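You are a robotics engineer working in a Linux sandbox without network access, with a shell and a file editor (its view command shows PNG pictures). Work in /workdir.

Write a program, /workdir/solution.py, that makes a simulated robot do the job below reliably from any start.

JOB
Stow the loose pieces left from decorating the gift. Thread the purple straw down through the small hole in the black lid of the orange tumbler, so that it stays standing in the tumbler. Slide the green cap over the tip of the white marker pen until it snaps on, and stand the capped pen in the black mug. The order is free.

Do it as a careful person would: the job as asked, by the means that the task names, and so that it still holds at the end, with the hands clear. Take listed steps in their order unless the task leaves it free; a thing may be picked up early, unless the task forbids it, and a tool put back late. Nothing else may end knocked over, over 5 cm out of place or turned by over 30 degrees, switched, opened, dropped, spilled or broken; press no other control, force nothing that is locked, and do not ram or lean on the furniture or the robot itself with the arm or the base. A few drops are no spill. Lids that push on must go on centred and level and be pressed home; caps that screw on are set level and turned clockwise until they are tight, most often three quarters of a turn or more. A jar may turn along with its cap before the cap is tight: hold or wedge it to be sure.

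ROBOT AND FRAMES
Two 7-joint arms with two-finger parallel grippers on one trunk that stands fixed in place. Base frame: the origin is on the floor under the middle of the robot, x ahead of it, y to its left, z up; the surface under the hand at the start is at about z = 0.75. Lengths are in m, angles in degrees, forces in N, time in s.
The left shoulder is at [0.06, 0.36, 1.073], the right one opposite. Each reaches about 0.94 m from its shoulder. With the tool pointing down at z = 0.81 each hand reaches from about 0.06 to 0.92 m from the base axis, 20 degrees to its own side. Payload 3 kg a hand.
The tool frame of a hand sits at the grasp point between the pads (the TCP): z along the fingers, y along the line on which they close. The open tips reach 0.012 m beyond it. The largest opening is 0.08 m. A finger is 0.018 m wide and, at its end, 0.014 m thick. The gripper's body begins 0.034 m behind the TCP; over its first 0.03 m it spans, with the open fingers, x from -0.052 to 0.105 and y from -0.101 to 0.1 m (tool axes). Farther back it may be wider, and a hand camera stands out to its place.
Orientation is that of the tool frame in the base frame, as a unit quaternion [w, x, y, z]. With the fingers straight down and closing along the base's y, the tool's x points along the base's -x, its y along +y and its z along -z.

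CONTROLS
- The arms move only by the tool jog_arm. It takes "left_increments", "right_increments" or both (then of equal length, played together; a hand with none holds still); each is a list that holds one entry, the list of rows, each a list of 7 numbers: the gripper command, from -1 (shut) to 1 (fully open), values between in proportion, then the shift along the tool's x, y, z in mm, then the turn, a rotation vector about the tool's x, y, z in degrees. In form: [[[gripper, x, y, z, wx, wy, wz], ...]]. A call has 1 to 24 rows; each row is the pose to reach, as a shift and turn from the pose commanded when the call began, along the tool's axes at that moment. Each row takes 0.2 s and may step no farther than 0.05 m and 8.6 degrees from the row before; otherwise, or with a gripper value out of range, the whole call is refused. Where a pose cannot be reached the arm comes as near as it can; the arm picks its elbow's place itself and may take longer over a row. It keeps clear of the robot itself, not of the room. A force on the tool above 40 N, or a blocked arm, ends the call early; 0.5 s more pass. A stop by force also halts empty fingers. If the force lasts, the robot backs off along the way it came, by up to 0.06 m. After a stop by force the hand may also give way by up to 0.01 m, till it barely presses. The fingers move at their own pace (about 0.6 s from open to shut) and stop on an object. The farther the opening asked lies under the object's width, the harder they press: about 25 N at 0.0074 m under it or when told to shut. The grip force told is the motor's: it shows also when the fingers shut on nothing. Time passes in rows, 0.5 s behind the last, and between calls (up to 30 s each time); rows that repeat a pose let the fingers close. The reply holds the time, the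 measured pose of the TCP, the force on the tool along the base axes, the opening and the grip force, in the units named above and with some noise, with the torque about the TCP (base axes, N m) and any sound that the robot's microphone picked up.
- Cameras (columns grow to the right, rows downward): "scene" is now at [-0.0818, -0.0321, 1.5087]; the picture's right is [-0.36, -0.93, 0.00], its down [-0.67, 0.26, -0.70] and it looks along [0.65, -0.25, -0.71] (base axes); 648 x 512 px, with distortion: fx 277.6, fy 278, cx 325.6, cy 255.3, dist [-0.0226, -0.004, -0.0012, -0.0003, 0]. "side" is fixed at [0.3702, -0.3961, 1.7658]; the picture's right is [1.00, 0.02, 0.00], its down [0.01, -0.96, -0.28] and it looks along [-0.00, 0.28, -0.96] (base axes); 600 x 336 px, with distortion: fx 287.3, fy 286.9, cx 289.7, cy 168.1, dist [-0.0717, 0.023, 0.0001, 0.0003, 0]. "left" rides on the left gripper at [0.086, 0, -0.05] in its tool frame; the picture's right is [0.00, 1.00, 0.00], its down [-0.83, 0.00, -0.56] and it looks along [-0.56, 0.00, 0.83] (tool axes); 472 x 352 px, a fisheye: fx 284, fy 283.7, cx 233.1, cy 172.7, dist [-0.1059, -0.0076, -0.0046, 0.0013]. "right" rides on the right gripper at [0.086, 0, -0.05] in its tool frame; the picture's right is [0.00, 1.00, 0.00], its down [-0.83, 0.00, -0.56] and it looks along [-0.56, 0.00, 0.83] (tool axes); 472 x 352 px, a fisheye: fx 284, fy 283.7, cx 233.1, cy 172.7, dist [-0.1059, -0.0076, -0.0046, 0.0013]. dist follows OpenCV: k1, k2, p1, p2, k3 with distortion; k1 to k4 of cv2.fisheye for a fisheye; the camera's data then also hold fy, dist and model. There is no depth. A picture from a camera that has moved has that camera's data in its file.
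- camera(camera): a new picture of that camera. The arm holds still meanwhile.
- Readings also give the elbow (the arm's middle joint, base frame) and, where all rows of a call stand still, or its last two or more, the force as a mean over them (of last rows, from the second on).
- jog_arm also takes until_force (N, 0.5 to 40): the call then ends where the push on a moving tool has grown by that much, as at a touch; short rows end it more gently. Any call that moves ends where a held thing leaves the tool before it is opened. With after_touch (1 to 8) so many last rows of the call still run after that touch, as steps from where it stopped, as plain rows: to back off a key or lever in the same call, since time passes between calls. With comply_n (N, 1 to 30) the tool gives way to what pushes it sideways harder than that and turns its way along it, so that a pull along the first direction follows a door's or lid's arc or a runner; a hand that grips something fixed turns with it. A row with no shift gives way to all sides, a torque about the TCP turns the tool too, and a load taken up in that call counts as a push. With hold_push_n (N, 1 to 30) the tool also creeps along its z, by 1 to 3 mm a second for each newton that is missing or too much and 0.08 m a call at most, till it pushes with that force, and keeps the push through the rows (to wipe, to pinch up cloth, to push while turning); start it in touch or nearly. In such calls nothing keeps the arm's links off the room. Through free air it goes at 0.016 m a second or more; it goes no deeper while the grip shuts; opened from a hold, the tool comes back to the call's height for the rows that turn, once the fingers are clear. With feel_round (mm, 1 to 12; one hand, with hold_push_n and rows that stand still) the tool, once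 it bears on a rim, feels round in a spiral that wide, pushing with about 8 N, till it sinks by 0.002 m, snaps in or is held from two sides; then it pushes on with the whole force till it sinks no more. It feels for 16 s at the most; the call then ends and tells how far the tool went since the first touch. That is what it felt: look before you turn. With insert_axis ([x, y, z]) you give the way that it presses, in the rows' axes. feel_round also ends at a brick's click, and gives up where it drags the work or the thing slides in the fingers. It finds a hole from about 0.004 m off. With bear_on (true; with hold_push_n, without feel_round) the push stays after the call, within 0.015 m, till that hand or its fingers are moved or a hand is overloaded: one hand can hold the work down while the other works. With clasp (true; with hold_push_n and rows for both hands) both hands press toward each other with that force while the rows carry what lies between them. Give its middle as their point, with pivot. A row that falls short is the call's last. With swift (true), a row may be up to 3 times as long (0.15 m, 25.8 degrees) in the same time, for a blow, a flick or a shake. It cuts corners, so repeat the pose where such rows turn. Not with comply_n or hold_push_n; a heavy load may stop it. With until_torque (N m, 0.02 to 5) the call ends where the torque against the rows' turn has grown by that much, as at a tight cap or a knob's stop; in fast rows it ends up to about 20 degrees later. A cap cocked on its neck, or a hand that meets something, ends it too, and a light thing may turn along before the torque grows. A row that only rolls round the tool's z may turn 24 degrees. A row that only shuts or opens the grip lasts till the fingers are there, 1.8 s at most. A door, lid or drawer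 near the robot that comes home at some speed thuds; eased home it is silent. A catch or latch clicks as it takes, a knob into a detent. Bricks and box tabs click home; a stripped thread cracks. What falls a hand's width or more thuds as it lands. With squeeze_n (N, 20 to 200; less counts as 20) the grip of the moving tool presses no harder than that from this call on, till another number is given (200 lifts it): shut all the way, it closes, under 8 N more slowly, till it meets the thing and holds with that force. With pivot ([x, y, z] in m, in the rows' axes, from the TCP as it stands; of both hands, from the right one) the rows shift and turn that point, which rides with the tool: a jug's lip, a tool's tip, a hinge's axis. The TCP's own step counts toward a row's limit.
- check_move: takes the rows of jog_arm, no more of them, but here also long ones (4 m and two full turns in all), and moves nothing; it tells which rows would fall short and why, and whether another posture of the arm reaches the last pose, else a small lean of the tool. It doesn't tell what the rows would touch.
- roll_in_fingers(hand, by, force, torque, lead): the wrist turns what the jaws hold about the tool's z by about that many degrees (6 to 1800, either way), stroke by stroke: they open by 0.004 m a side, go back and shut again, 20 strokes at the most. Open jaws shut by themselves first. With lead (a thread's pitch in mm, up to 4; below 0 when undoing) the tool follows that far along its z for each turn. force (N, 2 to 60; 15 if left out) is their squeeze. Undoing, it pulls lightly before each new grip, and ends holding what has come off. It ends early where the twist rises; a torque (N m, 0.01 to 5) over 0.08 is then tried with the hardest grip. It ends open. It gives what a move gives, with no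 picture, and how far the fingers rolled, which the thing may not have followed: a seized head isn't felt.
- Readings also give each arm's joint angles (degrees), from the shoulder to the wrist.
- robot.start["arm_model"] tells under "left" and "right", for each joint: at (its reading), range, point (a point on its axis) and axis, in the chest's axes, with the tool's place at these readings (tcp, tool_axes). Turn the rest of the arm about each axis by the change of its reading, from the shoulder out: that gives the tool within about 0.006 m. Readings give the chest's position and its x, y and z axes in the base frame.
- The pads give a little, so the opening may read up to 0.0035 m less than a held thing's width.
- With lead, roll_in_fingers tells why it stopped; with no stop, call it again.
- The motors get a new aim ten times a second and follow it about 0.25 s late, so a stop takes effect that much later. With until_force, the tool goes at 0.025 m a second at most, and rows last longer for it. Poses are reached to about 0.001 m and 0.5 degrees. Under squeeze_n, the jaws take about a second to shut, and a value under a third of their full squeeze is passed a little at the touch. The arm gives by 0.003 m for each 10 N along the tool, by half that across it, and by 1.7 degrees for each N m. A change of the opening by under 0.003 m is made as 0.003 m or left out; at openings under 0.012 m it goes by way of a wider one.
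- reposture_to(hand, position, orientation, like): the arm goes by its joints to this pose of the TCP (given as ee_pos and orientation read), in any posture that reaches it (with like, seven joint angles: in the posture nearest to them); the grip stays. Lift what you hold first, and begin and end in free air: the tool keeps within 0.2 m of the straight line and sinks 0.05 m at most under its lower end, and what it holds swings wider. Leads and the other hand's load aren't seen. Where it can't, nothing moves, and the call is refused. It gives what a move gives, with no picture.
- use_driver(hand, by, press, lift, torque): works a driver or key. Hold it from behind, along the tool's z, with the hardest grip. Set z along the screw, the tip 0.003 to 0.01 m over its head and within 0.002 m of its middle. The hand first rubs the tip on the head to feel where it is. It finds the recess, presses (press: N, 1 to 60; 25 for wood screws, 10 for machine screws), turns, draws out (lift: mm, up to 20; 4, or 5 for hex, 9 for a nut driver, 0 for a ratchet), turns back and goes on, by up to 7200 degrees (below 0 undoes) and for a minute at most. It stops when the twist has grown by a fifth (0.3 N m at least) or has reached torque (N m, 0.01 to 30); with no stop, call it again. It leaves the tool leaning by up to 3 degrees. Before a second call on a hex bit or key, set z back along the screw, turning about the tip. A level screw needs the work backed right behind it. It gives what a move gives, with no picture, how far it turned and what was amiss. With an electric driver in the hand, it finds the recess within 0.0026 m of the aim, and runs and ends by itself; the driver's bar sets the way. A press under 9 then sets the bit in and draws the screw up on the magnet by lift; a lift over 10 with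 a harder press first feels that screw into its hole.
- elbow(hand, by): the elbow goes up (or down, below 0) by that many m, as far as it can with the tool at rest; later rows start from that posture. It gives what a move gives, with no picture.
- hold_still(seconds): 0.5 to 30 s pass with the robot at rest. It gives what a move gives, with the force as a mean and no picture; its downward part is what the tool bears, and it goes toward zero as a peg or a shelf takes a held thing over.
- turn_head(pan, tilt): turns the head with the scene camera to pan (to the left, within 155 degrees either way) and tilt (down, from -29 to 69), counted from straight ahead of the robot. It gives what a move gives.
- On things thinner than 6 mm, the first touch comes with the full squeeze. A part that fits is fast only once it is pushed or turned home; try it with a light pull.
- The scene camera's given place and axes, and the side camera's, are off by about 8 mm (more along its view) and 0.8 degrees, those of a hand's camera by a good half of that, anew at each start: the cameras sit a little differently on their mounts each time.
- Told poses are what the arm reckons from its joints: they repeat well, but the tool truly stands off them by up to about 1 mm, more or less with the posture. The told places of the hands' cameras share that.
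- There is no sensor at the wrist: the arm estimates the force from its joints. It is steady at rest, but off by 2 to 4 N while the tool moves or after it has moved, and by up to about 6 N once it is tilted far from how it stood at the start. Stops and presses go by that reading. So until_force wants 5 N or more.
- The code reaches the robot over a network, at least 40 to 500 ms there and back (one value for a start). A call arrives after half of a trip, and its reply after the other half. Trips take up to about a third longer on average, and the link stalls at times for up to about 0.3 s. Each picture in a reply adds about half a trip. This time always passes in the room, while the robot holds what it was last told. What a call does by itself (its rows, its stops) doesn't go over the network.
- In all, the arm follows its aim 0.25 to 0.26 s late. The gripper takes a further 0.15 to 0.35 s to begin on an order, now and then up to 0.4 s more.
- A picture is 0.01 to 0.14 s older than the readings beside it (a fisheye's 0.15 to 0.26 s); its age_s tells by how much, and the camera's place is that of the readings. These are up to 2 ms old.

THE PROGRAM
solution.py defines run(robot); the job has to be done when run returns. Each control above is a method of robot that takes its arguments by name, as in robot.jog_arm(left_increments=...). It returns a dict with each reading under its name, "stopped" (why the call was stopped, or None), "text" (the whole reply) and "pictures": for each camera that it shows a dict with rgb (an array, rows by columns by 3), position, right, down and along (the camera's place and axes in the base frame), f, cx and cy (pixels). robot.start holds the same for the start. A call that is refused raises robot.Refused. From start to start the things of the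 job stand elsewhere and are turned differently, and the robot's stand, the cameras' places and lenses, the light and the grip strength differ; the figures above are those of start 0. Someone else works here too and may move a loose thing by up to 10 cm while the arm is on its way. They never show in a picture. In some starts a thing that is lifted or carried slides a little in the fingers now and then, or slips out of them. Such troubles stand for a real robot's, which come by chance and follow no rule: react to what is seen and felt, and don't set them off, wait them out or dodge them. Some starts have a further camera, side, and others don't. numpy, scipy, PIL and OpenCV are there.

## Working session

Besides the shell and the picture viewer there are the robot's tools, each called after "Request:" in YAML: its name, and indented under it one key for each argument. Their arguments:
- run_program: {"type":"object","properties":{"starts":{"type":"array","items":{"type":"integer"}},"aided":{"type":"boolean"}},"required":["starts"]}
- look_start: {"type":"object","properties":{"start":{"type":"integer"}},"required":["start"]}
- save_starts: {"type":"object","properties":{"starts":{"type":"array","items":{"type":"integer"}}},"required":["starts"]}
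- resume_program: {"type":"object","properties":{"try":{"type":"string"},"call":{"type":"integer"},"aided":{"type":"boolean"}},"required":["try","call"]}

Start 0 reads:
clock: 0.0
left_ee_pos: [0.5975, 0.2199, 1.0059]
left_orientation: [0.0, 0.0, 1.0, 0.0]
left_wrist_force: [0.0, 0.0, 0.0]
left_ft_torque: [0.0, 0.0, 0.0]
left_finger_gap: 0.0799
left_grip_force: 0.0
left_joint angles: [10.2, 5.4, 4.5, 121.9, -0.5, 52.7, 15.0]
left_elbow: [0.169, 0.3339, 1.38]
right_ee_pos: [0.4881, -0.302, 1.0471]
right_orientation: [-0.001, 0.001, 1.0, 0.0]
right_wrist_force: [0.0, 0.0, 0.0]
right_ft_torque: [0.0, 0.0, 0.0]
right_finger_gap: 0.0799
right_grip_force: 0.0
right_joint angles: [2.9, -18.4, 4.6, 142.1, 1.7, 56.3, 6.4]
right_elbow: [0.0381, -0.3541, 1.399]
chest position: [0.0001, -0.0, 1.0729]
chest axes: [[1.0, -0.0002, 0.0], [0.0002, 1.0, 0.0], [0.0, 0.0, 1.0]]
head pan, tilt: [-21.3, 45.6]
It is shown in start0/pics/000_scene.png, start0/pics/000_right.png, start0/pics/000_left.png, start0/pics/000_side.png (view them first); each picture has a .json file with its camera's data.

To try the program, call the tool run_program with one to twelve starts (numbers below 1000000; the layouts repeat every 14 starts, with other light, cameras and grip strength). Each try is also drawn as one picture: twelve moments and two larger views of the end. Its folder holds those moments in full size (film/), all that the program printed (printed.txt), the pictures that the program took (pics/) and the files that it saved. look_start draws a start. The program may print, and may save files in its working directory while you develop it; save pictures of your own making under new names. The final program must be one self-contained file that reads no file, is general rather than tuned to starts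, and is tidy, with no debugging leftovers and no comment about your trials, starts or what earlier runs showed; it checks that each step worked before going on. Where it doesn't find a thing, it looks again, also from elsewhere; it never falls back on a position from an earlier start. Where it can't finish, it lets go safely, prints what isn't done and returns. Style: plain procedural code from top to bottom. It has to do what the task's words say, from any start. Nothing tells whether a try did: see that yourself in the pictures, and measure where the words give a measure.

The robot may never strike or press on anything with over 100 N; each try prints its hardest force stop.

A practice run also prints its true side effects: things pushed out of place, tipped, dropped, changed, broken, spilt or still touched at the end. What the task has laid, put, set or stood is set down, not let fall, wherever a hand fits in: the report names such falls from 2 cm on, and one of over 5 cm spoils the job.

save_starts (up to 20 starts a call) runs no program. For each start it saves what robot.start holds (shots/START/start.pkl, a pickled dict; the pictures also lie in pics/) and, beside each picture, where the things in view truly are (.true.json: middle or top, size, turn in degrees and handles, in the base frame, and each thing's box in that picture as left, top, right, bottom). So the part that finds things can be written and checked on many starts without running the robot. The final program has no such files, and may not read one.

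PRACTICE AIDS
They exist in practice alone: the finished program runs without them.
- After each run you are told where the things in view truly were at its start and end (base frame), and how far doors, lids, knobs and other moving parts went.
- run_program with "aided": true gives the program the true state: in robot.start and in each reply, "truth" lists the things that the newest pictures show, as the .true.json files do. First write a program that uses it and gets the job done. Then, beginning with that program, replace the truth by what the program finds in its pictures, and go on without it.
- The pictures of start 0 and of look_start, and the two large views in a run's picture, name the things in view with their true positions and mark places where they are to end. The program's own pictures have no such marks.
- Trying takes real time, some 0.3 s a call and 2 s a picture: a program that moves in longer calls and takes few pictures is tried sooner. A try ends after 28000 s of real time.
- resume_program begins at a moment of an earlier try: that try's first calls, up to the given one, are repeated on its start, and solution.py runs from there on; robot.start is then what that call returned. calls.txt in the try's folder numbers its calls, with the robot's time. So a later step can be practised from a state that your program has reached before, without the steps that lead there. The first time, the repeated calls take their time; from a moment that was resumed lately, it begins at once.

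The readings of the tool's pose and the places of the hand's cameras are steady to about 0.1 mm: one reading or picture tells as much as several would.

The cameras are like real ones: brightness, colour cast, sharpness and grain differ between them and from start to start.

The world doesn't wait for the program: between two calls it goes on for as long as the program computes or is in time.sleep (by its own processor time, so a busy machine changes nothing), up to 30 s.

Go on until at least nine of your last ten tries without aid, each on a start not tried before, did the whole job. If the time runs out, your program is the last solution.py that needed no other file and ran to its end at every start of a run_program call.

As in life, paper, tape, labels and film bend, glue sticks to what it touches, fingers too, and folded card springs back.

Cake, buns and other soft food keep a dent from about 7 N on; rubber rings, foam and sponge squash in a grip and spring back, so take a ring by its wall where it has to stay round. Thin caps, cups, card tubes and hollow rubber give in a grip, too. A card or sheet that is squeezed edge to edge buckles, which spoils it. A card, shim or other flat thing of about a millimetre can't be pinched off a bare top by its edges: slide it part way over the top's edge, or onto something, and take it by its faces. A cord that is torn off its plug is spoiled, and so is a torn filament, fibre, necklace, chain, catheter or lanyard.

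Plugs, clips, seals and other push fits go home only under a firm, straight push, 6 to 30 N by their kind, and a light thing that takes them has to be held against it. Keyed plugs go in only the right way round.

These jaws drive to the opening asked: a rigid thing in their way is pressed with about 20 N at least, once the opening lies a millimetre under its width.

```bash
cd /workdir; ls -laR . | head -50; cat start0/pics/*.json; nproc; free -g; python3 -c "import numpy, scipy, cv2, sys; print(numpy.__version__, scipy.__version__, cv2.__version__, sys.version)"
```

```text
.:
total 16
drwxr-xr-x  4 agent agent 4096 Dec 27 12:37 .
drwxr-xr-x 22 root  root  4096 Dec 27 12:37 ..
drwxr-xr-x  2 agent agent 4096 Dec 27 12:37 pics
drwxr-xr-x  3 agent agent 4096 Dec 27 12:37 start0

./pics:
total 8
drwxr-xr-x 2 agent agent 4096 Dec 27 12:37 .
drwxr-xr-x 4 agent agent 4096 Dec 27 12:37 ..

./start0:
total 12
drwxr-xr-x 3 agent agent 4096 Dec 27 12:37 .
drwxr-xr-x 4 agent agent 4096 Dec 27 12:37 ..
drwxr-xr-x 2 agent agent 4096 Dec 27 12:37 pics

./start0/pics:
total 1288
drwxr-xr-x 2 agent agent   4096 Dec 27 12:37 .
drwxr-xr-x 3 agent agent   4096 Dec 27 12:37 ..
-rw-r--r-- 1 agent agent    271 Jan  1  1970 000_left.json
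-rw-r--r-- 1 agent agent 241416 Jan  1  1970 000_left.png
-rw-r--r-- 1 agent agent    274 Jan  1  1970 000_right.json
-rw-r--r-- 1 agent agent 244951 Jan  1  1970 000_right.png
-rw-r--r-- 1 agent agent    280 Jan  1  1970 000_scene.json
-rw-r--r-- 1 agent agent 466613 Jan  1  1970 000_scene.png
-rw-r--r-- 1 agent agent    273 Jan  1  1970 000_side.json
-rw-r--r-- 1 agent agent 337891 Jan  1  1970 000_side.png
{"position": [0.5111, 0.22, 1.0575], "right": [-0.0025, 1.0, -0.001], "down": [0.8267, 0.0027, 0.5628], "along": [0.5628, 0.0007, -0.8267], "f": 284.0, "cx": 233.1, "cy": 172.7, "fy": 283.7, "dist": [-0.1059, -0.0076, -0.0046, 0.0013], "model": "fisheye", "age_s": 0.186}{"position": [0.402, -0.302, 1.0987], "right": [-0.0005, 1.0, -0.0013], "down": [0.8272, 0.0012, 0.5619], "along": [0.5619, -0.0008, -0.8272], "f": 284.0, "cx": 233.1, "cy": 172.7, "fy": 283.7, "dist": [-0.1059, -0.0076, -0.0046, 0.0013], "model": "fisheye", "age_s": 0.254}{"position": [-0.0818, -0.0321, 1.5087], "right": [-0.3639, -0.9314, 0.0], "down": [-0.6651, 0.2598, -0.7001], "along": [0.6521, -0.2548, -0.714], "f": 277.6, "cx": 325.6, "cy": 255.3, "fy": 278.0, "dist": [-0.0226, -0.004, -0.0012, -0.0003, 0], "model": "radial", "age_s": 0.031}{"position": [0.3702, -0.3961, 1.7658], "right": [0.9999, 0.0153, 0.0], "down": [0.0147, -0.9584, -0.285], "along": [-0.0044, 0.285, -0.9585], "f": 287.3, "cx": 289.7, "cy": 168.1, "fy": 286.9, "dist": [-0.0717, 0.023, 0.0001, 0.0003, 0], "model": "radial", "age_s": 0.096}2
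               total        used        free      shared  buff/cache   available
Mem:               3           0           3           0           0           3
Swap:              0           0           0
2.3.5 1.16.1 4.12.0 3.13.15 (main, Aug  5 2026, 12:25:43) [GCC 15.3.0]
```

View /workdir/start0/pics/000_scene.png

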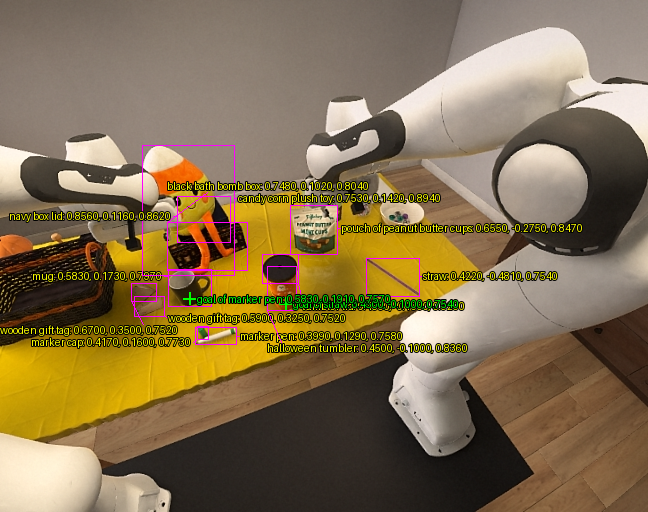

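View /workdir/start0/pics/000_right.png

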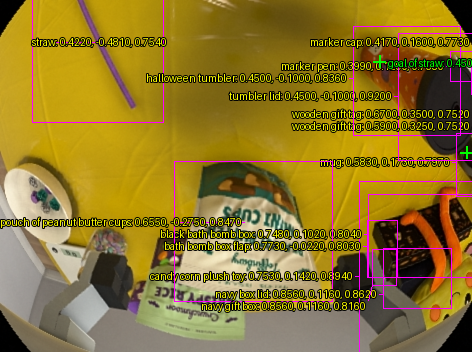

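View /workdir/start0/pics/000_left.png

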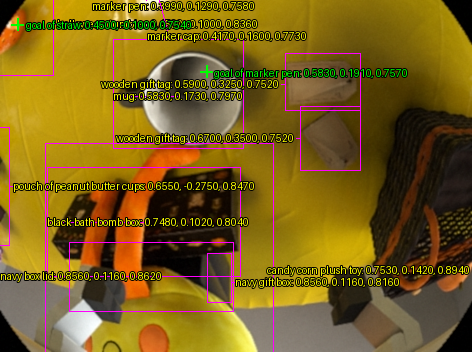

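View /workdir/start0/pics/000_side.png

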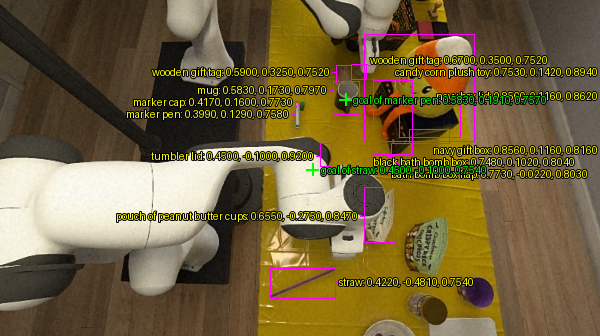

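Request:
save_starts:
  starts: [0,1,2,3,4,5,6,7,8,9,10,11,12,13,14,15,16,17,18,19]

```text
shots/0: start.pkl, pics/000_scene.true.json, pics/000_right.true.json, pics/000_left.true.json, pics/000_side.true.json
shots/1: start.pkl, pics/000_scene.true.json, pics/000_right.true.json, pics/000_left.true.json, pics/000_side.true.json
shots/2: start.pkl, pics/000_scene.true.json, pics/000_right.true.json, pics/000_left.true.json, pics/000_side.true.json
shots/3: start.pkl, pics/000_scene.true.json, pics/000_right.true.json, pics/000_left.true.json, pics/000_side.true.json
shots/4: start.pkl, pics/000_scene.true.json, pics/000_right.true.json, pics/000_left.true.json, pics/000_side.true.json
shots/5: start.pkl, pics/000_scene.true.json, pics/000_right.true.json, pics/000_left.true.json, pics/000_side.true.json
shots/6: start.pkl, pics/000_scene.true.json, pics/000_right.true.json, pics/000_left.true.json, pics/000_side.true.json
shots/7: start.pkl, pics/000_scene.true.json, pics/000_right.true.json, pics/000_left.true.json, pics/000_side.true.json
shots/8: start.pkl, pics/000_scene.true.json, pics/000_right.true.json, pics/000_left.true.json, pics/000_side.true.json
shots/9: start.pkl, pics/000_scene.true.json, pics/000_right.true.json, pics/000_left.true.json, pics/000_side.true.json
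shots/10: start.pkl, pics/000_scene.true.json, pics/000_right.true.json, pics/000_left.true.json, pics/000_side.true.json
shots/11: start.pkl, pics/000_scene.true.json, pics/000_right.true.json, pics/000_left.true.json, pics/000_side.true.json
shots/12: start.pkl, pics/000_scene.true.json, pics/000_right.true.json, pics/000_left.true.json, pics/000_side.true.json
shots/13: start.pkl, pics/000_scene.true.json, pics/000_right.true.json, pics/000_left.true.json, pics/000_side.true.json
shots/14: start.pkl, pics/000_scene.true.json, pics/000_right.true.json, pics/000_left.true.json, pics/000_side.true.json
shots/15: start.pkl, pics/000_scene.true.json, pics/000_right.true.json, pics/000_left.true.json, pics/000_side.true.json
shots/16: start.pkl, pics/000_scene.true.json, pics/000_right.true.json, pics/000_left.true.json, pics/000_side.true.json
shots/17: start.pkl, pics/000_scene.true.json, pics/000_right.true.json, pics/000_left.true.json, pics/000_side.true.json
shots/18: start.pkl, pics/000_scene.true.json, pics/000_right.true.json, pics/000_left.true.json, pics/000_side.true.json
shots/19: start.pkl, pics/000_scene.true.json, pics/000_right.true.json, pics/000_left.true.json, pics/000_side.true.json
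```

```bash
cd /workdir; ls shots/0 shots/0/pics; cat shots/0/pics/000_scene.true.json; python3 -c "
import pickle
s=pickle.load(open('shots/0/start.pkl','rb'))
for k,v in s.items():
    if k=='pictures':
        for c,p in v.items(): print(c,{a:(b if a!='rgb' else b.shape) for a,b in p.items()})
    else: print(k,v)
"
```

```text
shots/0:
pics
start.pkl

shots/0/pics:
000_left.json
000_left.png
000_left.true.json
000_right.json
000_right.png
000_right.true.json
000_scene.json
000_scene.png
000_scene.true.json
000_side.json
000_side.png
000_side.true.json
{"time_s": 0.0, "things": [{"name": "straw", "centre": [0.422, -0.481, 0.754], "size": [0.23, 0.008, 0.008], "yaw": -157.0, "tilt": 0, "foot_top_z": [0.75, 0.758], "box": [366, 258, 419, 296]}, {"name": "straw hole", "top": [0.45, -0.1, 0.754], "size": [0.011, 0.011], "yaw": -100.0}, {"name": "marker pen", "centre": [0.399, 0.129, 0.758], "size": [0.017, 0.016, 0.118], "yaw": 1.0, "tilt": 90, "foot_top_z": [0.748, 0.769], "box": [195, 327, 236, 344]}, {"name": "mug", "top": [0.583, 0.191, 0.757], "size": [0.051, 0.051], "yaw": -89.0}, {"name": "mug", "centre": [0.583, 0.173, 0.797], "size": [0.116, 0.078, 0.095], "yaw": -89.0, "tilt": 0, "foot_top_z": [0.75, 0.845], "handles": [[0.585, 0.119, 0.805]], "box": [168, 269, 211, 306]}, {"name": "candy corn plush toy", "centre": [0.753, 0.142, 0.894], "corners": [[0.903, 0.087, 0.973], [0.813, 0.246, 1.014], [0.663, 0.178, 0.773], [0.815, 0.041, 0.974]], "top_z": 1.15, "box": [142, 145, 234, 275]}, {"name": "tumbler lid", "centre": [0.45, -0.1, 0.92], "size": [0.1, 0.097, 0.014], "yaw": -90.0, "tilt": 0, "foot_top_z": [0.913, 0.927], "box": [262, 254, 298, 283]}, {"name": "wooden gift tag", "centre": [0.59, 0.325, 0.752], "size": [0.084, 0.05, 0.004], "yaw": -82.0, "tilt":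 0, "foot_top_z": [0.75, 0.754], "box": [134, 296, 164, 316]}, {"name": "black bath bomb box", "centre": [0.748, 0.102, 0.804], "size": [0.252, 0.036, 0.108], "yaw": -79.0, "tilt": 0, "foot_top_z": [0.75, 0.857], "box": [167, 222, 247, 270]}, {"name": "pouch of peanut butter cups", "centre": [0.655, -0.275, 0.847], "size": [0.165, 0.073, 0.195], "yaw": -112.0, "tilt": 0, "foot_top_z": [0.75, 0.945], "box": [290, 205, 337, 254]}, {"name": "wooden gift tag", "centre": [0.67, 0.35, 0.752], "size": [0.084, 0.05, 0.004], "yaw": -140.0, "tilt": 0, "foot_top_z": [0.75, 0.754], "box": [131, 283, 156, 301]}, {"name": "halloween tumbler", "centre": [0.45, -0.1, 0.836], "size": [0.092, 0.09, 0.172], "yaw": -90.0, "tilt": 0, "foot_top_z": [0.75, 0.922], "box": [267, 266, 296, 310]}, {"name": "marker cap", "centre": [0.417, 0.16, 0.773], "size": [0.018, 0.017, 0.047], "yaw": -90.0, "tilt": 0, "foot_top_z": [0.75, 0.797], "box": [197, 326, 208, 339]}, {"name": "navy box lid", "centre": [0.856, 0.116, 0.862], "size": [0.181, 0.165, 0.047], "yaw": -78.0, "tilt": 0, "foot_top_z": [0.838, 0.885], "box": [177, 196, 230, 242]}, {"name": "navy gift box", "centre": [0.856, 0.116, 0.816], "size": [0.173, 0.157, 0.131], "yaw": -78.0, "tilt": 0, "foot_top_z": [0.75, 0.881]}, {"name": "bath bomb box flap", "centre": [0.773, -0.022, 0.803], "handles": [[0.788, -0.019, 0.802]], "moves": "turns", "axis": [0.0, 0.0, -1.0], "pivot": [0.755, -0.026, 0.75], "now": 0.0, "shut_open": [0.0, 150.0]}]}stopped None
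text clock: 0.0
left_ee_pos: [0.5975, 0.2199, 1.0059]
left_orientation: [0.0, 0.0, 1.0, 0.0]
left_wrist_force: [0.0, 0.0, 0.0]
left_ft_torque: [0.0, 0.0, 0.0]
left_finger_gap: 0.0799
left_grip_force: 0.0
left_joint angles: [10.2, 5.4, 4.5, 121.9, -0.5, 52.7, 15.0]
left_elbow: [0.169, 0.3339, 1.38]
right_ee_pos: [0.4881, -0.302, 1.0471]
right_orientation: [-0.001, 0.001, 1.0, 0.0]
right_wrist_force: [0.0, 0.0, 0.0]
right_ft_torque: [0.0, 0.0, 0.0]
right_finger_gap: 0.0799
right_grip_force: 0.0
right_joint angles: [2.9, -18.4, 4.6, 142.1, 1.7, 56.3, 6.4]
right_elbow: [0.0381, -0.3541, 1.399]
chest position: [0.0001, -0.0, 1.0729]
chest axes: [[1.0, -0.0002, 0.0], [0.0002, 1.0, 0.0], [0.0, 0.0, 1.0]]
head pan, tilt: [-21.3, 45.6]
clock 0.0
left_ee_pos [0.5975, 0.2199, 1.0059]
left_orientation [0.0, 0.0, 1.0, 0.0]
left_wrist_force [0.0, 0.0, 0.0]
left_ft_torque [0.0, 0.0, 0.0]
left_finger_gap 0.0799
left_grip_force 0.0
left_joint angles [10.2, 5.4, 4.5, 121.9, -0.5, 52.7, 15.0]
left_elbow [0.169, 0.3339, 1.38]
right_ee_pos [0.4881, -0.302, 1.0471]
right_orientation [-0.001, 0.001, 1.0, 0.0]
right_wrist_force [0.0, 0.0, 0.0]
right_ft_torque [0.0, 0.0, 0.0]
right_finger_gap 0.0799
right_grip_force 0.0
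right_joint angles [2.9, -18.4, 4.6, 142.1, 1.7, 56.3, 6.4]
right_elbow [0.0381, -0.3541, 1.399]
chest position [0.0001, -0.0, 1.0729]
chest axes [[1.0, -0.0002, 0.0], [0.0002, 1.0, 0.0], [0.0, 0.0, 1.0]]
head pan, tilt [-21.3, 45.6]
scene {'position': array([-0.0818, -0.0321,  1.5087]), 'right': array([-0.3639, -0.9314,  0.    ]), 'down': array([-0.6651,  0.2598, -0.7001]), 'along': array([ 0.6521, -0.2548, -0.714 ]), 'f': 277.6, 'cx': 325.6, 'cy': 255.3, 'fy': 278.0, 'dist': array([-0.0226, -0.004 , -0.0012, -0.0003,  0.    ]), 'model': 'radial', 'age_s': 0.031, 'rgb': (512, 648, 3)}
right {'position': array([ 0.402 , -0.302 ,  1.0987]), 'right': array([-5.0e-04,  1.0e+00, -1.3e-03]), 'down': array([0.8272, 0.0012, 0.5619]), 'along': array([ 5.619e-01, -8.000e-04, -8.272e-01]), 'f': 284.0, 'cx': 233.1, 'cy': 172.7, 'fy': 283.7, 'dist': array([-0.1059, -0.0076, -0.0046,  0.0013]), 'model': 'fisheye', 'age_s': 0.254, 'rgb': (352, 472, 3)}
left {'position': array([0.5111, 0.22  , 1.0575]), 'right': array([-0.0025,  1.    , -0.001 ]), 'down': array([0.8267, 0.0027, 0.5628]), 'along': array([ 5.628e-01,  7.000e-04, -8.267e-01]), 'f': 284.0, 'cx': 233.1, 'cy': 172.7, 'fy': 283.7, 'dist': array([-0.1059, -0.0076, -0.0046,  0.0013]), 'model': 'fisheye', 'age_s': 0.186, 'rgb': (352, 472, 3)}
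side {'position': array([ 0.3702, -0.3961,  1.7658]), 'right': array([0.9999, 0.0153, 0.    ]), 'down': array([ 0.0147, -0.9584, -0.285 ]), 'along': array([-0.0044,  0.285 , -0.9585]), 'f': 287.3, 'cx': 289.7, 'cy': 168.1, 'fy': 286.9, 'dist': array([-0.0717,  0.023 ,  0.0001,  0.0003,  0.    ]), 'model': 'radial', 'age_s': 0.096, 'rgb': (336, 600, 3)}
arm_model {'left': {'at': [10.16, 5.42, 4.5, 121.86, -0.53, 52.73, 15.02], 'range': [[-164.0, 164.0], [-99.0, 99.0], [-164.0, 164.0], [6.0, 174.0], [-164.0, 164.0], [-33.0, 179.0], [-209.0, 119.0]], 'point': [[0.06, 0.36, 0.0], [0.06, 0.36, 0.0], [0.0894, 0.3547, 0.3146], [0.1688, 0.3339, 0.3068], [0.5125, 0.2428, 0.14], [0.5125, 0.2428, 0.14], [0.5975, 0.2201, 0.033]], 'axis': [[0.0, 0.0, -1.0], [0.1765, 0.9843, 0.0], [-0.093, 0.0167, -0.9955], [0.2529, 0.9675, -0.0074], [-0.7689, 0.2056, 0.6055], [0.2583, 0.9661, -0.0001], [-0.0001, 0.0001, 1.0]], 'slides': [False, False, False, False, False, False, False], 'tcp': [0.5976, 0.22, -0.067], 'tool_axes': [[-1.0, -0.0008, -0.0001], [-0.0008, 1.0, -0.0001], [0.0001, -0.0001, -1.0]]}, 'right': {'at': [2.89, -18.4, 4.63, 142.08, 1.74, 56.33, 6.39], 'range': [[-164.0, 164.0], [-99.0, 99.0], [-164.0, 164.0], [6.0, 174.0], [-164.0, 164.0], [-33.0, 179.0], [-209.0, 119.0]], 'point': [[0.06, -0.36, 0.0], [0.06, -0.36, 0.0], [-0.0396, -0.365, 0.2998], [0.038, -0.3544, 0.3258], [0.4006, -0.3118, 0.1812], [0.4006, -0.3118, 0.1812], [0.488, -0.3021, 0.0741]], 'axis': [[0.0, 0.0, 1.0], [-0.0504, 0.9987, 0.0], [-0.3152, -0.0159, 0.9489], [-0.1268, 0.9916, -0.0255], [0.8266, 0.0914, -0.5552], [-0.1101, 0.9939, -0.0002], [-0.0009, -0.0003, -1.0]], 'slides': [False, False, False, False, False, False, False], 'tcp': [0.4879, -0.3022, -0.0259], 'tool_axes': [[-1.0, 0.0013, 0.0009], [0.0013, 1.0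, -0.0003], [-0.0009, -0.0003, -1.0]]}}
```

```bash
cd /workdir; cat > showtruth.py <<'E'
import pickle, json, glob, sys
import numpy as np
for s in range(20):
    st=pickle.load(open(f'shots/{s}/start.pkl','rb'))
    T={}
    for f in sorted(glob.glob(f'shots/{s}/pics/*.true.json')):
        for t in json.load(open(f))['things']:
            T.setdefault(t['name']+('_top' if 'top' in t else ''),t)
    print('==',s,list(st['pictures']),'L',st['left_ee_pos'],st['left_orientation'],'R',st['right_ee_pos'],st['right_orientation'],st['head pan, tilt'], st['chest position'], st['pictures']['scene']['position'])
    for n in ['straw','straw hole_top','tumbler lid','halloween tumbler','marker pen','marker cap','mug','mug_top']:
        t=T.get(n)
        if t: print('  ',n,t.get('centre',t.get('top')),t.get('size'),t.get('yaw'),t.get('tilt'),t.get('foot_top_z'),t.get('handles',''))
        else: print('  ',n,None)
E
python3 showtruth.py
```

```text
== 0 ['scene', 'right', 'left', 'side'] L [0.5975, 0.2199, 1.0059] [0.0, 0.0, 1.0, 0.0] R [0.4881, -0.302, 1.0471] [-0.001, 0.001, 1.0, 0.0] [-21.3, 45.6] [0.0001, -0.0, 1.0729] [-0.0818 -0.0321  1.5087]
   straw [0.422, -0.481, 0.754] [0.23, 0.008, 0.008] -157.0 0 [0.75, 0.758] 
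   straw hole_top [0.45, -0.1, 0.754] [0.011, 0.011] -100.0 None None 
   tumbler lid [0.45, -0.1, 0.92] [0.1, 0.097, 0.014] -90.0 0 [0.913, 0.927] 
   halloween tumbler [0.45, -0.1, 0.836] [0.092, 0.09, 0.172] -90.0 0 [0.75, 0.922] 
   marker pen [0.399, 0.129, 0.758] [0.017, 0.016, 0.118] 1.0 90 [0.748, 0.769] 
   marker cap [0.417, 0.16, 0.773] [0.018, 0.017, 0.047] -90.0 0 [0.75, 0.797] 
   mug [0.583, 0.173, 0.797] [0.116, 0.078, 0.095] -89.0 0 [0.75, 0.845] [[0.585, 0.119, 0.805]]
   mug_top [0.583, 0.191, 0.757] [0.051, 0.051] -89.0 None None 
== 1 ['scene', 'right', 'left', 'side'] L [0.5926, 0.2984, 1.0423] [0.0, 0.0, 1.0, 0.0] R [0.4934, -0.2359, 1.0145] [0.001, 0.001, 1.0, 0.0] [-10.8, 64.2] [0.0001, -0.0002, 1.0729] [-0.0989 -0.0123  1.4834]
   straw [0.337, -0.282, 0.754] [0.23, 0.008, 0.008] 67.0 0 [0.75, 0.758] 
   straw hole_top [0.45, -0.05, 0.754] [0.011, 0.011] -100.0 None None 
   tumbler lid [0.45, -0.05, 0.92] [0.1, 0.097, 0.014] -90.0 0 [0.913, 0.927] 
   halloween tumbler [0.45, -0.05, 0.836] [0.092, 0.09, 0.172] -90.0 0 [0.75, 0.922] 
   marker pen [0.399, 0.179, 0.758] [0.017, 0.016, 0.118] 1.0 90 [0.748, 0.769] 
   marker cap [0.417, 0.21, 0.773] [0.018, 0.017, 0.047] -90.0 0 [0.75, 0.797] 
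   mug [0.562, 0.121, 0.797] [0.116, 0.078, 0.095] -148.0 0 [0.75, 0.845] [[0.517, 0.092, 0.805]]
   mug_top [0.577, 0.131, 0.757] [0.051, 0.051] -148.0 None None 
== 2 ['scene', 'right', 'left', 'side'] L [0.589, 0.2787, 1.0597] [0.0, 0.001, 1.0, 0.0] R [0.5265, -0.1295, 0.9741] [0.002, -0.001, 1.0, 0.0] [-0.6, 47.0] [-0.0001, -0.0001, 1.073] [-7.7100e-02 -9.0000e-04  1.5066e+00]
   straw [0.37, -0.263, 0.754] [0.23, 0.008, 0.008] 73.0 0 [0.75, 0.758] 
   straw hole_top [0.45, 0.0, 0.754] [0.011, 0.011] -100.0 None None 
   tumbler lid [0.45, 0.0, 0.92] [0.1, 0.097, 0.014] -90.0 0 [0.913, 0.927] 
   halloween tumbler [0.45, 0.0, 0.836] [0.092, 0.09, 0.172] -90.0 0 [0.75, 0.922] 
   marker pen [0.399, 0.229, 0.758] [0.017, 0.016, 0.118] 1.0 90 [0.748, 0.769] 
   marker cap [0.417, 0.26, 0.773] [0.018, 0.017, 0.047] -90.0 0 [0.75, 0.797] 
   mug [0.541, 0.22, 0.797] [0.116, 0.078, 0.095] -160.0 0 [0.75, 0.845] [[0.491, 0.201, 0.805]]
   mug_top [0.558, 0.226, 0.757] [0.051, 0.051] -160.0 None None 
== 3 ['scene', 'right', 'left', 'side'] L [0.5421, 0.1836, 1.0505] [0.0, 0.001, 1.0, 0.0] R [0.6161, -0.2006, 1.0733] [0.0, 0.0, 1.0, 0.0] [-16.3, 61.4] [-0.0001, 0.0001, 1.0729] [-0.0968 -0.0197  1.4868]
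   straw [0.477, -0.378, 0.754] [0.23, 0.008, 0.008] 135.0 0 [0.75, 0.758] 
   straw hole_top [0.45, -0.05, 0.754] [0.011, 0.011] -100.0 None None 
   tumbler lid [0.45, -0.05, 0.92] [0.1, 0.097, 0.014] -90.0 0 [0.913, 0.927] 
   halloween tumbler [0.45, -0.05, 0.836] [0.092, 0.09, 0.172] -90.0 0 [0.75, 0.922] 
   marker pen [0.399, 0.179, 0.758] [0.017, 0.016, 0.118] 1.0 90 [0.748, 0.769] 
   marker cap [0.417, 0.21, 0.773] [0.018, 0.017, 0.047] -90.0 0 [0.75, 0.797] 
   mug [0.549, 0.255, 0.797] [0.116, 0.078, 0.095] -179.0 0 [0.75, 0.845] [[0.496, 0.254, 0.805]]
   mug_top [0.567, 0.256, 0.757] [0.051, 0.051] -179.0 None None 
== 4 ['scene', 'right', 'left', 'side'] L [0.4972, 0.3531, 1.0681] [0.0, 0.0, 1.0, 0.0] R [0.5538, -0.1669, 1.063] [0.0, 0.0, 1.0, 0.0] [-5.9, 53.8] [-0.0, -0.0001, 1.0731] [-0.0849 -0.0082  1.4968]
   straw [0.398, -0.238, 0.754] [0.23, 0.008, 0.008] 29.0 0 [0.75, 0.758] 
   straw hole_top [0.4, 0.0, 0.754] [0.011, 0.011] -100.0 None None 
   tumbler lid [0.4, 0.0, 0.92] [0.1, 0.097, 0.014] -90.0 0 [0.913, 0.927] 
   halloween tumbler [0.4, 0.0, 0.836] [0.092, 0.09, 0.172] -90.0 0 [0.75, 0.922] 
   marker pen [0.349, 0.229, 0.758] [0.017, 0.016, 0.118] 1.0 90 [0.748, 0.769] 
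   marker cap [0.367, 0.26, 0.773] [0.018, 0.017, 0.047] -90.0 0 [0.75, 0.797] 
   mug [0.498, 0.268, 0.797] [0.116, 0.078, 0.095] -105.0 0 [0.75, 0.845] [[0.485, 0.216, 0.805]]
   mug_top [0.503, 0.285, 0.757] [0.051, 0.051] -105.0 None None 
== 5 ['scene', 'right', 'left', 'side'] L [0.614, 0.2844, 0.9964] [0.0, 0.0, 1.0, 0.0] R [0.6768, -0.1784, 1.0695] [0.0, 0.0, 1.0, 0.0] [-6.0, 53.7] [0.0001, -0.0002, 1.0731] [-0.0848 -0.0083  1.4968]
   straw [0.354, -0.248, 0.754] [0.23, 0.008, 0.008] -107.0 0 [0.75, 0.758] 
   straw hole_top [0.45, -0.05, 0.754] [0.011, 0.011] -100.0 None None 
   tumbler lid [0.45, -0.05, 0.92] [0.1, 0.097, 0.014] -90.0 0 [0.913, 0.927] 
   halloween tumbler None
   marker pen [0.399, 0.179, 0.758] [0.017, 0.016, 0.118] 1.0 90 [0.748, 0.769] 
   marker cap [0.417, 0.21, 0.773] [0.018, 0.017, 0.047] -90.0 0 [0.75, 0.797] 
   mug [0.541, 0.26, 0.797] [0.116, 0.078, 0.095] 70.0 0 [0.75, 0.845] [[0.559, 0.31, 0.805]]
   mug_top [0.535, 0.243, 0.757] [0.051, 0.051] 70.0 None None 
== 6 ['scene', 'right', 'left', 'side'] L [0.5005, 0.2912, 1.0023] [0.0, 0.0, 1.0, 0.0] R [0.526, -0.1121, 1.0308] [0.001, 0.0, 1.0, -0.001] [4.7, 53.4] [0.0, 0.0, 1.073] [-0.0843  0.0066  1.4973]
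   straw [0.378, -0.274, 0.754] [0.23, 0.008, 0.008] 35.0 0 [0.75, 0.758] 
   straw hole_top [0.4, 0.0, 0.754] [0.011, 0.011] -100.0 None None 
   tumbler lid [0.4, 0.0, 0.92] [0.1, 0.097, 0.014] -90.0 0 [0.913, 0.927] 
   halloween tumbler [0.4, 0.0, 0.836] [0.092, 0.09, 0.172] -90.0 0 [0.75, 0.922] 
   marker pen [0.349, 0.229, 0.758] [0.017, 0.016, 0.118] 1.0 90 [0.748, 0.769] 
   marker cap [0.367, 0.26, 0.773] [0.018, 0.017, 0.047] -90.0 0 [0.75, 0.797] 
   mug [0.489, 0.306, 0.797] [0.116, 0.078, 0.095] -139.0 0 [0.75, 0.845] [[0.448, 0.271, 0.805]]
   mug_top [0.502, 0.318, 0.757] [0.051, 0.051] -139.0 None None 
== 7 ['scene', 'right', 'left', 'side'] L [0.5844, 0.2243, 1.002] [0.0, 0.0, 1.0, 0.0] R [0.5612, -0.2004, 0.9882] [0.001, 0.001, 1.0, 0.0] [-16.0, 49.9] [0.0001, 0.0002, 1.0731] [-0.0835 -0.0231  1.5022]
   straw [0.329, -0.304, 0.754] [0.23, 0.008, 0.008] 166.0 0 [0.75, 0.758] 
   straw hole_top [0.4, -0.05, 0.754] [0.011, 0.011] -100.0 None None 
   tumbler lid [0.4, -0.05, 0.92] [0.1, 0.097, 0.014] -90.0 0 [0.913, 0.927] 
   halloween tumbler [0.4, -0.05, 0.836] [0.092, 0.09, 0.172] -90.0 0 [0.75, 0.922] 
   marker pen [0.349, 0.179, 0.758] [0.017, 0.016, 0.118] 1.0 90 [0.748, 0.769] 
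   marker cap None
   mug [0.487, 0.224, 0.797] [0.116, 0.078, 0.095] 156.0 0 [0.75, 0.845] [[0.438, 0.246, 0.805]]
   mug_top [0.503, 0.217, 0.757] [0.051, 0.051] 156.0 None None 
== 8 ['scene', 'right', 'left', 'side'] L [0.5442, 0.2374, 1.0267] [0.0, -0.001, 1.0, 0.0] R [0.5942, -0.2424, 1.0159] [0.0, 0.0, 1.0, 0.0] [-1.4, 42.2] [-0.0001, -0.0001, 1.0731] [-0.0728 -0.0023  1.514 ]
   straw [0.404, -0.322, 0.754] [0.23, 0.008, 0.008] -62.0 0 [0.75, 0.758] 
   straw hole_top [0.45, 0.0, 0.754] [0.011, 0.011] -100.0 None None 
   tumbler lid [0.45, 0.0, 0.92] [0.1, 0.097, 0.014] -90.0 0 [0.913, 0.927] 
   halloween tumbler [0.45, 0.0, 0.836] [0.092, 0.09, 0.172] -90.0 0 [0.75, 0.922] 
   marker pen [0.399, 0.229, 0.758] [0.017, 0.016, 0.118] 1.0 90 [0.748, 0.769] 
   marker cap [0.417, 0.26, 0.773] [0.018, 0.017, 0.047] -90.0 0 [0.75, 0.797] 
   mug [0.559, 0.302, 0.797] [0.116, 0.078, 0.095] 28.0 0 [0.75, 0.845] [[0.606, 0.328, 0.805]]
   mug_top [0.543, 0.294, 0.757] [0.051, 0.051] 28.0 None None 
== 9 ['scene', 'right', 'left', 'side'] L [0.5863, 0.2815, 1.0479] [-0.001, 0.001, 1.0, 0.0] R [0.6405, -0.2408, 1.0753] [0.0, 0.0, 1.0, 0.0] [-8.3, 60.5] [-0.0003, -0.0001, 1.0728] [-0.0935 -0.0102  1.4878]
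   straw [0.383, -0.418, 0.754] [0.23, 0.008, 0.008] 141.0 0 [0.75, 0.758] 
   straw hole_top [0.45, 0.0, 0.754] [0.011, 0.011] -100.0 None None 
   tumbler lid [0.45, 0.0, 0.92] [0.1, 0.097, 0.014] -90.0 0 [0.913, 0.927] 
   halloween tumbler None
   marker pen [0.399, 0.229, 0.758] [0.017, 0.016, 0.118] 1.0 90 [0.748, 0.769] 
   marker cap [0.417, 0.26, 0.773] [0.018, 0.017, 0.047] -90.0 0 [0.75, 0.797] 
   mug [0.546, 0.161, 0.797] [0.116, 0.078, 0.095] -65.0 0 [0.75, 0.845] [[0.568, 0.112, 0.805]]
   mug_top [0.538, 0.177, 0.757] [0.051, 0.051] -65.0 None None 
== 10 ['scene', 'right', 'left', 'side'] L [0.6068, 0.1887, 0.9869] [0.0, 0.0, 1.0, 0.0] R [0.5059, -0.2338, 1.0015] [0.0, 0.0, 1.0, 0.0] [0.2, 47.9] [0.0001, 0.0001, 1.073] [-7.8100e-02  4.0000e-04  1.5052e+00]
   straw [0.503, -0.404, 0.754] [0.23, 0.008, 0.008] -30.0 0 [0.75, 0.758] 
   straw hole_top [0.5, -0.05, 0.754] [0.011, 0.011] -100.0 None None 
   tumbler lid [0.5, -0.05, 0.92] [0.1, 0.097, 0.014] -90.0 0 [0.913, 0.927] 
   halloween tumbler [0.5, -0.05, 0.836] [0.092, 0.09, 0.172] -90.0 0 [0.75, 0.922] 
   marker pen [0.449, 0.179, 0.758] [0.017, 0.016, 0.118] 1.0 90 [0.748, 0.769] 
   marker cap [0.467, 0.21, 0.773] [0.018, 0.017, 0.047] -90.0 0 [0.75, 0.797] 
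   mug [0.594, 0.172, 0.797] [0.116, 0.078, 0.095] -19.0 0 [0.75, 0.845] [[0.645, 0.155, 0.805]]
   mug_top [0.577, 0.178, 0.757] [0.051, 0.051] -19.0 None None 
== 11 ['scene', 'right', 'left', 'side'] L [0.6307, 0.2298, 1.0118] [-0.001, 0.0, 1.0, 0.0] R [0.5121, -0.2291, 1.069] [0.0, 0.0, 1.0, 0.0] [-11.6, 46.2] [0.0, -0.0001, 1.073] [-0.0781 -0.0176  1.5078]
   straw [0.421, -0.449, 0.754] [0.23, 0.008, 0.008] -177.0 0 [0.75, 0.758] 
   straw hole_top [0.45, -0.05, 0.754] [0.011, 0.011] -100.0 None None 
   tumbler lid [0.45, -0.05, 0.92] [0.1, 0.097, 0.014] -90.0 0 [0.913, 0.927] 
   halloween tumbler [0.45, -0.05, 0.836] [0.092, 0.09, 0.172] -90.0 0 [0.75, 0.922] 
   marker pen [0.399, 0.179, 0.758] [0.017, 0.016, 0.118] 1.0 90 [0.748, 0.769] 
   marker cap [0.417, 0.21, 0.773] [0.018, 0.017, 0.047] -90.0 0 [0.75, 0.797] 
   mug [0.543, 0.114, 0.797] [0.116, 0.078, 0.095] -88.0 0 [0.75, 0.845] [[0.545, 0.06, 0.805]]
   mug_top [0.542, 0.132, 0.757] [0.051, 0.051] -88.0 None None 
== 12 ['scene', 'right', 'left', 'side'] L [0.5241, 0.083, 0.9742] [0.0, 0.0, 1.0, 0.0] R [0.5063, -0.3771, 0.9713] [-0.001, 0.0, 1.0, 0.0] [-21.1, 58.3] [0.0001, -0.0001, 1.0731] [-0.095  -0.0267  1.4906]
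   straw [0.413, -0.474, 0.754] [0.23, 0.008, 0.008] 89.0 0 [0.75, 0.758] 
   straw hole_top [0.45, -0.1, 0.754] [0.011, 0.011] -100.0 None None 
   tumbler lid [0.45, -0.1, 0.92] [0.1, 0.097, 0.014] -90.0 0 [0.913, 0.927] 
   halloween tumbler [0.45, -0.1, 0.836] [0.092, 0.09, 0.172] -90.0 0 [0.75, 0.922] 
   marker pen [0.399, 0.129, 0.758] [0.017, 0.016, 0.118] 1.0 90 [0.748, 0.769] 
   marker cap [0.417, 0.16, 0.773] [0.018, 0.017, 0.047] -90.0 0 [0.75, 0.797] 
   mug [0.572, 0.152, 0.797] [0.116, 0.078, 0.095] -76.0 0 [0.75, 0.845] [[0.586, 0.1, 0.805]]
   mug_top [0.568, 0.169, 0.757] [0.051, 0.051] -76.0 None None 
== 13 ['scene', 'right', 'left', 'side'] L [0.4987, 0.2621, 1.0276] [0.001, -0.001, 1.0, -0.001] R [0.5961, -0.3015, 1.0336] [0.0, 0.0, 1.0, 0.0] [3.1, 52.6] [0.0002, -0.0, 1.0729] [-0.0832  0.0044  1.4984]
   straw [0.428, -0.413, 0.754] [0.23, 0.008, 0.008] 9.0 0 [0.75, 0.758] 
   straw hole_top [0.4, -0.05, 0.754] [0.011, 0.011] -100.0 None None 
   tumbler lid [0.4, -0.05, 0.92] [0.1, 0.097, 0.014] -90.0 0 [0.913, 0.927] 
   halloween tumbler None
   marker pen [0.349, 0.179, 0.758] [0.017, 0.016, 0.118] 1.0 90 [0.748, 0.769] 
   marker cap [0.367, 0.21, 0.773] [0.018, 0.017, 0.047] -90.0 0 [0.75, 0.797] 
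   mug [0.513, 0.253, 0.797] [0.116, 0.078, 0.095] -66.0 0 [0.75, 0.845] [[0.536, 0.204, 0.805]]
   mug_top [0.506, 0.269, 0.757] [0.051, 0.051] -66.0 None None 
== 14 ['scene', 'right', 'left', 'side'] L [0.6167, 0.1098, 1.0625] [0.0, 0.0, 1.0, 0.0] R [0.588, -0.3068, 1.0434] [0.001, 0.002, 1.0, 0.001] [-14.3, 60.2] [-0.0, 0.0, 1.0728] [-0.0946 -0.0177  1.4883]
   straw [0.422, -0.481, 0.754] [0.23, 0.008, 0.008] -157.0 0 [0.75, 0.758] 
   straw hole_top [0.45, -0.1, 0.754] [0.011, 0.011] -100.0 None None 
   tumbler lid [0.45, -0.1, 0.92] [0.1, 0.097, 0.014] -90.0 0 [0.913, 0.927] 
   halloween tumbler [0.45, -0.1, 0.836] [0.092, 0.09, 0.172] -90.0 0 [0.75, 0.922] 
   marker pen [0.399, 0.129, 0.758] [0.017, 0.016, 0.118] 1.0 90 [0.748, 0.769] 
   marker cap [0.417, 0.16, 0.773] [0.018, 0.017, 0.047] -90.0 0 [0.75, 0.797] 
   mug [0.583, 0.173, 0.797] [0.116, 0.078, 0.095] -89.0 0 [0.75, 0.845] [[0.585, 0.119, 0.805]]
   mug_top [0.583, 0.191, 0.757] [0.051, 0.051] -89.0 None None 
== 15 ['scene', 'right', 'left', 'side'] L [0.5899, 0.2344, 1.0236] [0.0, 0.001, 1.0, 0.0] R [0.5666, -0.1977, 0.9885] [0.0, 0.0, 1.0, 0.0] [-13.7, 56.3] [0.0002, 0.0, 1.0729] [-0.0896 -0.0182  1.4932]
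   straw [0.337, -0.282, 0.754] [0.23, 0.008, 0.008] 67.0 0 [0.75, 0.758] 
   straw hole_top [0.45, -0.05, 0.754] [0.011, 0.011] -100.0 None None 
   tumbler lid [0.45, -0.05, 0.92] [0.1, 0.097, 0.014] -90.0 0 [0.913, 0.927] 
   halloween tumbler [0.45, -0.05, 0.836] [0.092, 0.09, 0.172] -90.0 0 [0.75, 0.922] 
   marker pen [0.399, 0.179, 0.758] [0.017, 0.016, 0.118] 1.0 90 [0.748, 0.769] 
   marker cap [0.417, 0.21, 0.773] [0.018, 0.017, 0.047] -90.0 0 [0.75, 0.797] 
   mug [0.562, 0.121, 0.797] [0.116, 0.078, 0.095] -148.0 0 [0.75, 0.845] [[0.517, 0.093, 0.805]]
   mug_top [0.577, 0.131, 0.757] [0.051, 0.051] -148.0 None None 
== 16 ['scene', 'right', 'left', 'side'] L [0.5581, 0.2835, 0.983] [0.0, 0.0, 1.0, 0.0] R [0.5667, -0.2246, 1.0332] [0.0, 0.0, 1.0, 0.0] [3.5, 43.7] [-0.0001, -0.0001, 1.0728] [-0.0742  0.0055  1.5117]
   straw [0.37, -0.263, 0.754] [0.23, 0.008, 0.008] 73.0 0 [0.75, 0.758] 
   straw hole_top [0.45, 0.0, 0.754] [0.011, 0.011] -100.0 None None 
   tumbler lid [0.45, 0.0, 0.92] [0.1, 0.097, 0.014] -90.0 0 [0.913, 0.927] 
   halloween tumbler [0.45, 0.0, 0.836] [0.092, 0.09, 0.172] -90.0 0 [0.75, 0.922] 
   marker pen [0.399, 0.229, 0.758] [0.017, 0.016, 0.118] 1.0 90 [0.748, 0.769] 
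   marker cap [0.417, 0.26, 0.773] [0.018, 0.017, 0.047] -90.0 0 [0.75, 0.797] 
   mug [0.541, 0.22, 0.797] [0.116, 0.078, 0.095] -160.0 0 [0.75, 0.845] [[0.491, 0.201, 0.805]]
   mug_top [0.558, 0.226, 0.757] [0.051, 0.051] -160.0 None None 
== 17 ['scene', 'right', 'left', 'side'] L [0.4612, 0.2273, 1.0673] [0.0, 0.0, 1.0, 0.0] R [0.555, -0.2444, 0.9834] [0.0, 0.0, 1.0, 0.0] [-13.6, 56.3] [-0.0, -0.0001, 1.0731] [-0.0896 -0.018   1.4933]
   straw [0.477, -0.378, 0.754] [0.23, 0.008, 0.008] 136.0 0 [0.75, 0.758] 
   straw hole_top [0.45, -0.05, 0.754] [0.011, 0.011] -100.0 None None 
   tumbler lid [0.45, -0.05, 0.92] [0.1, 0.097, 0.014] -90.0 0 [0.913, 0.927] 
   halloween tumbler [0.45, -0.05, 0.836] [0.092, 0.09, 0.172] -90.0 0 [0.75, 0.922] 
   marker pen [0.399, 0.179, 0.758] [0.017, 0.016, 0.118] 1.0 90 [0.748, 0.769] 
   marker cap [0.417, 0.21, 0.773] [0.018, 0.017, 0.047] -90.0 0 [0.75, 0.797] 
   mug [0.549, 0.256, 0.797] [0.116, 0.078, 0.095] -179.0 0 [0.75, 0.845] [[0.496, 0.254, 0.805]]
   mug_top [0.567, 0.256, 0.757] [0.051, 0.051] -179.0 None None 
== 18 ['scene', 'right', 'left', 'side'] L [0.5619, 0.3002, 1.0382] [0.001, 0.002, 1.0, 0.0] R [0.5357, -0.0969, 0.9881] [0.0, 0.0, 1.0, 0.0] [2.7, 53.5] [-0.0, -0.0002, 1.0729] [-0.0843  0.0038  1.497 ]
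   straw [0.398, -0.238, 0.754] [0.23, 0.008, 0.008] 29.0 0 [0.75, 0.758] 
   straw hole_top [0.4, 0.0, 0.754] [0.011, 0.011] -100.0 None None 
   tumbler lid [0.4, 0.0, 0.92] [0.1, 0.097, 0.014] -90.0 0 [0.913, 0.927] 
   halloween tumbler [0.4, 0.0, 0.836] [0.092, 0.09, 0.172] -90.0 0 [0.75, 0.922] 
   marker pen [0.349, 0.229, 0.758] [0.017, 0.016, 0.118] 1.0 90 [0.748, 0.769] 
   marker cap [0.367, 0.26, 0.773] [0.018, 0.017, 0.047] -90.0 0 [0.75, 0.797] 
   mug [0.498, 0.268, 0.797] [0.116, 0.078, 0.095] -105.0 0 [0.75, 0.845] [[0.485, 0.216, 0.805]]
   mug_top [0.503, 0.285, 0.757] [0.051, 0.051] -105.0 None None 
== 19 ['scene', 'right', 'left', 'side'] L [0.5307, 0.3292, 1.071] [0.001, 0.0, 1.0, 0.0] R [0.5476, -0.2402, 1.0112] [0.0, 0.0, 1.0, 0.0] [-14.4, 57.0] [0.0, -0.0002, 1.0728] [-0.0893 -0.0192  1.4901]
   straw [0.354, -0.248, 0.754] [0.23, 0.008, 0.008] -107.0 0 [0.75, 0.758] 
   straw hole_top [0.45, -0.05, 0.754] [0.011, 0.011] -100.0 None None 
   tumbler lid [0.45, -0.05, 0.92] [0.1, 0.097, 0.014] -90.0 0 [0.913, 0.927] 
   halloween tumbler [0.45, -0.05, 0.836] [0.092, 0.09, 0.172] -90.0 0 [0.75, 0.922] 
   marker pen [0.399, 0.179, 0.758] [0.017, 0.016, 0.118] 1.0 90 [0.748, 0.769] 
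   marker cap [0.417, 0.21, 0.773] [0.018, 0.017, 0.047] -90.0 0 [0.75, 0.797] 
   mug [0.541, 0.26, 0.797] [0.116, 0.078, 0.095] 70.0 0 [0.75, 0.845] [[0.559, 0.31, 0.805]]
   mug_top [0.535, 0.243, 0.757] [0.051, 0.051] 70.0 None None 
```

```bash
cd /workdir; mkdir -p v; python3 -c "
import pickle,cv2,numpy as np
for k in range(0,16,4):
    ims=[pickle.load(open(f'shots/{s}/start.pkl','rb'))['pictures']['scene']['rgb'] for s in range(k,k+4)]
    print([i.shape for i in ims])
    ims=[cv2.resize(i,(810,640),interpolation=cv2.INTER_CUBIC) for i in ims]
    cv2.imwrite(f'v/scene{k}.png',np.vstack([np.hstack(ims[:2]),np.hstack(ims[2:])])[:,:,::-1])
"
```

```text
[(512, 648, 3), (512, 648, 3), (512, 648, 3), (512, 648, 3)]
[(512, 648, 3), (512, 648, 3), (512, 648, 3), (512, 648, 3)]
[(512, 648, 3), (512, 648, 3), (512, 648, 3), (512, 648, 3)]
[(512, 648, 3), (512, 648, 3), (512, 648, 3), (512, 648, 3)]
```

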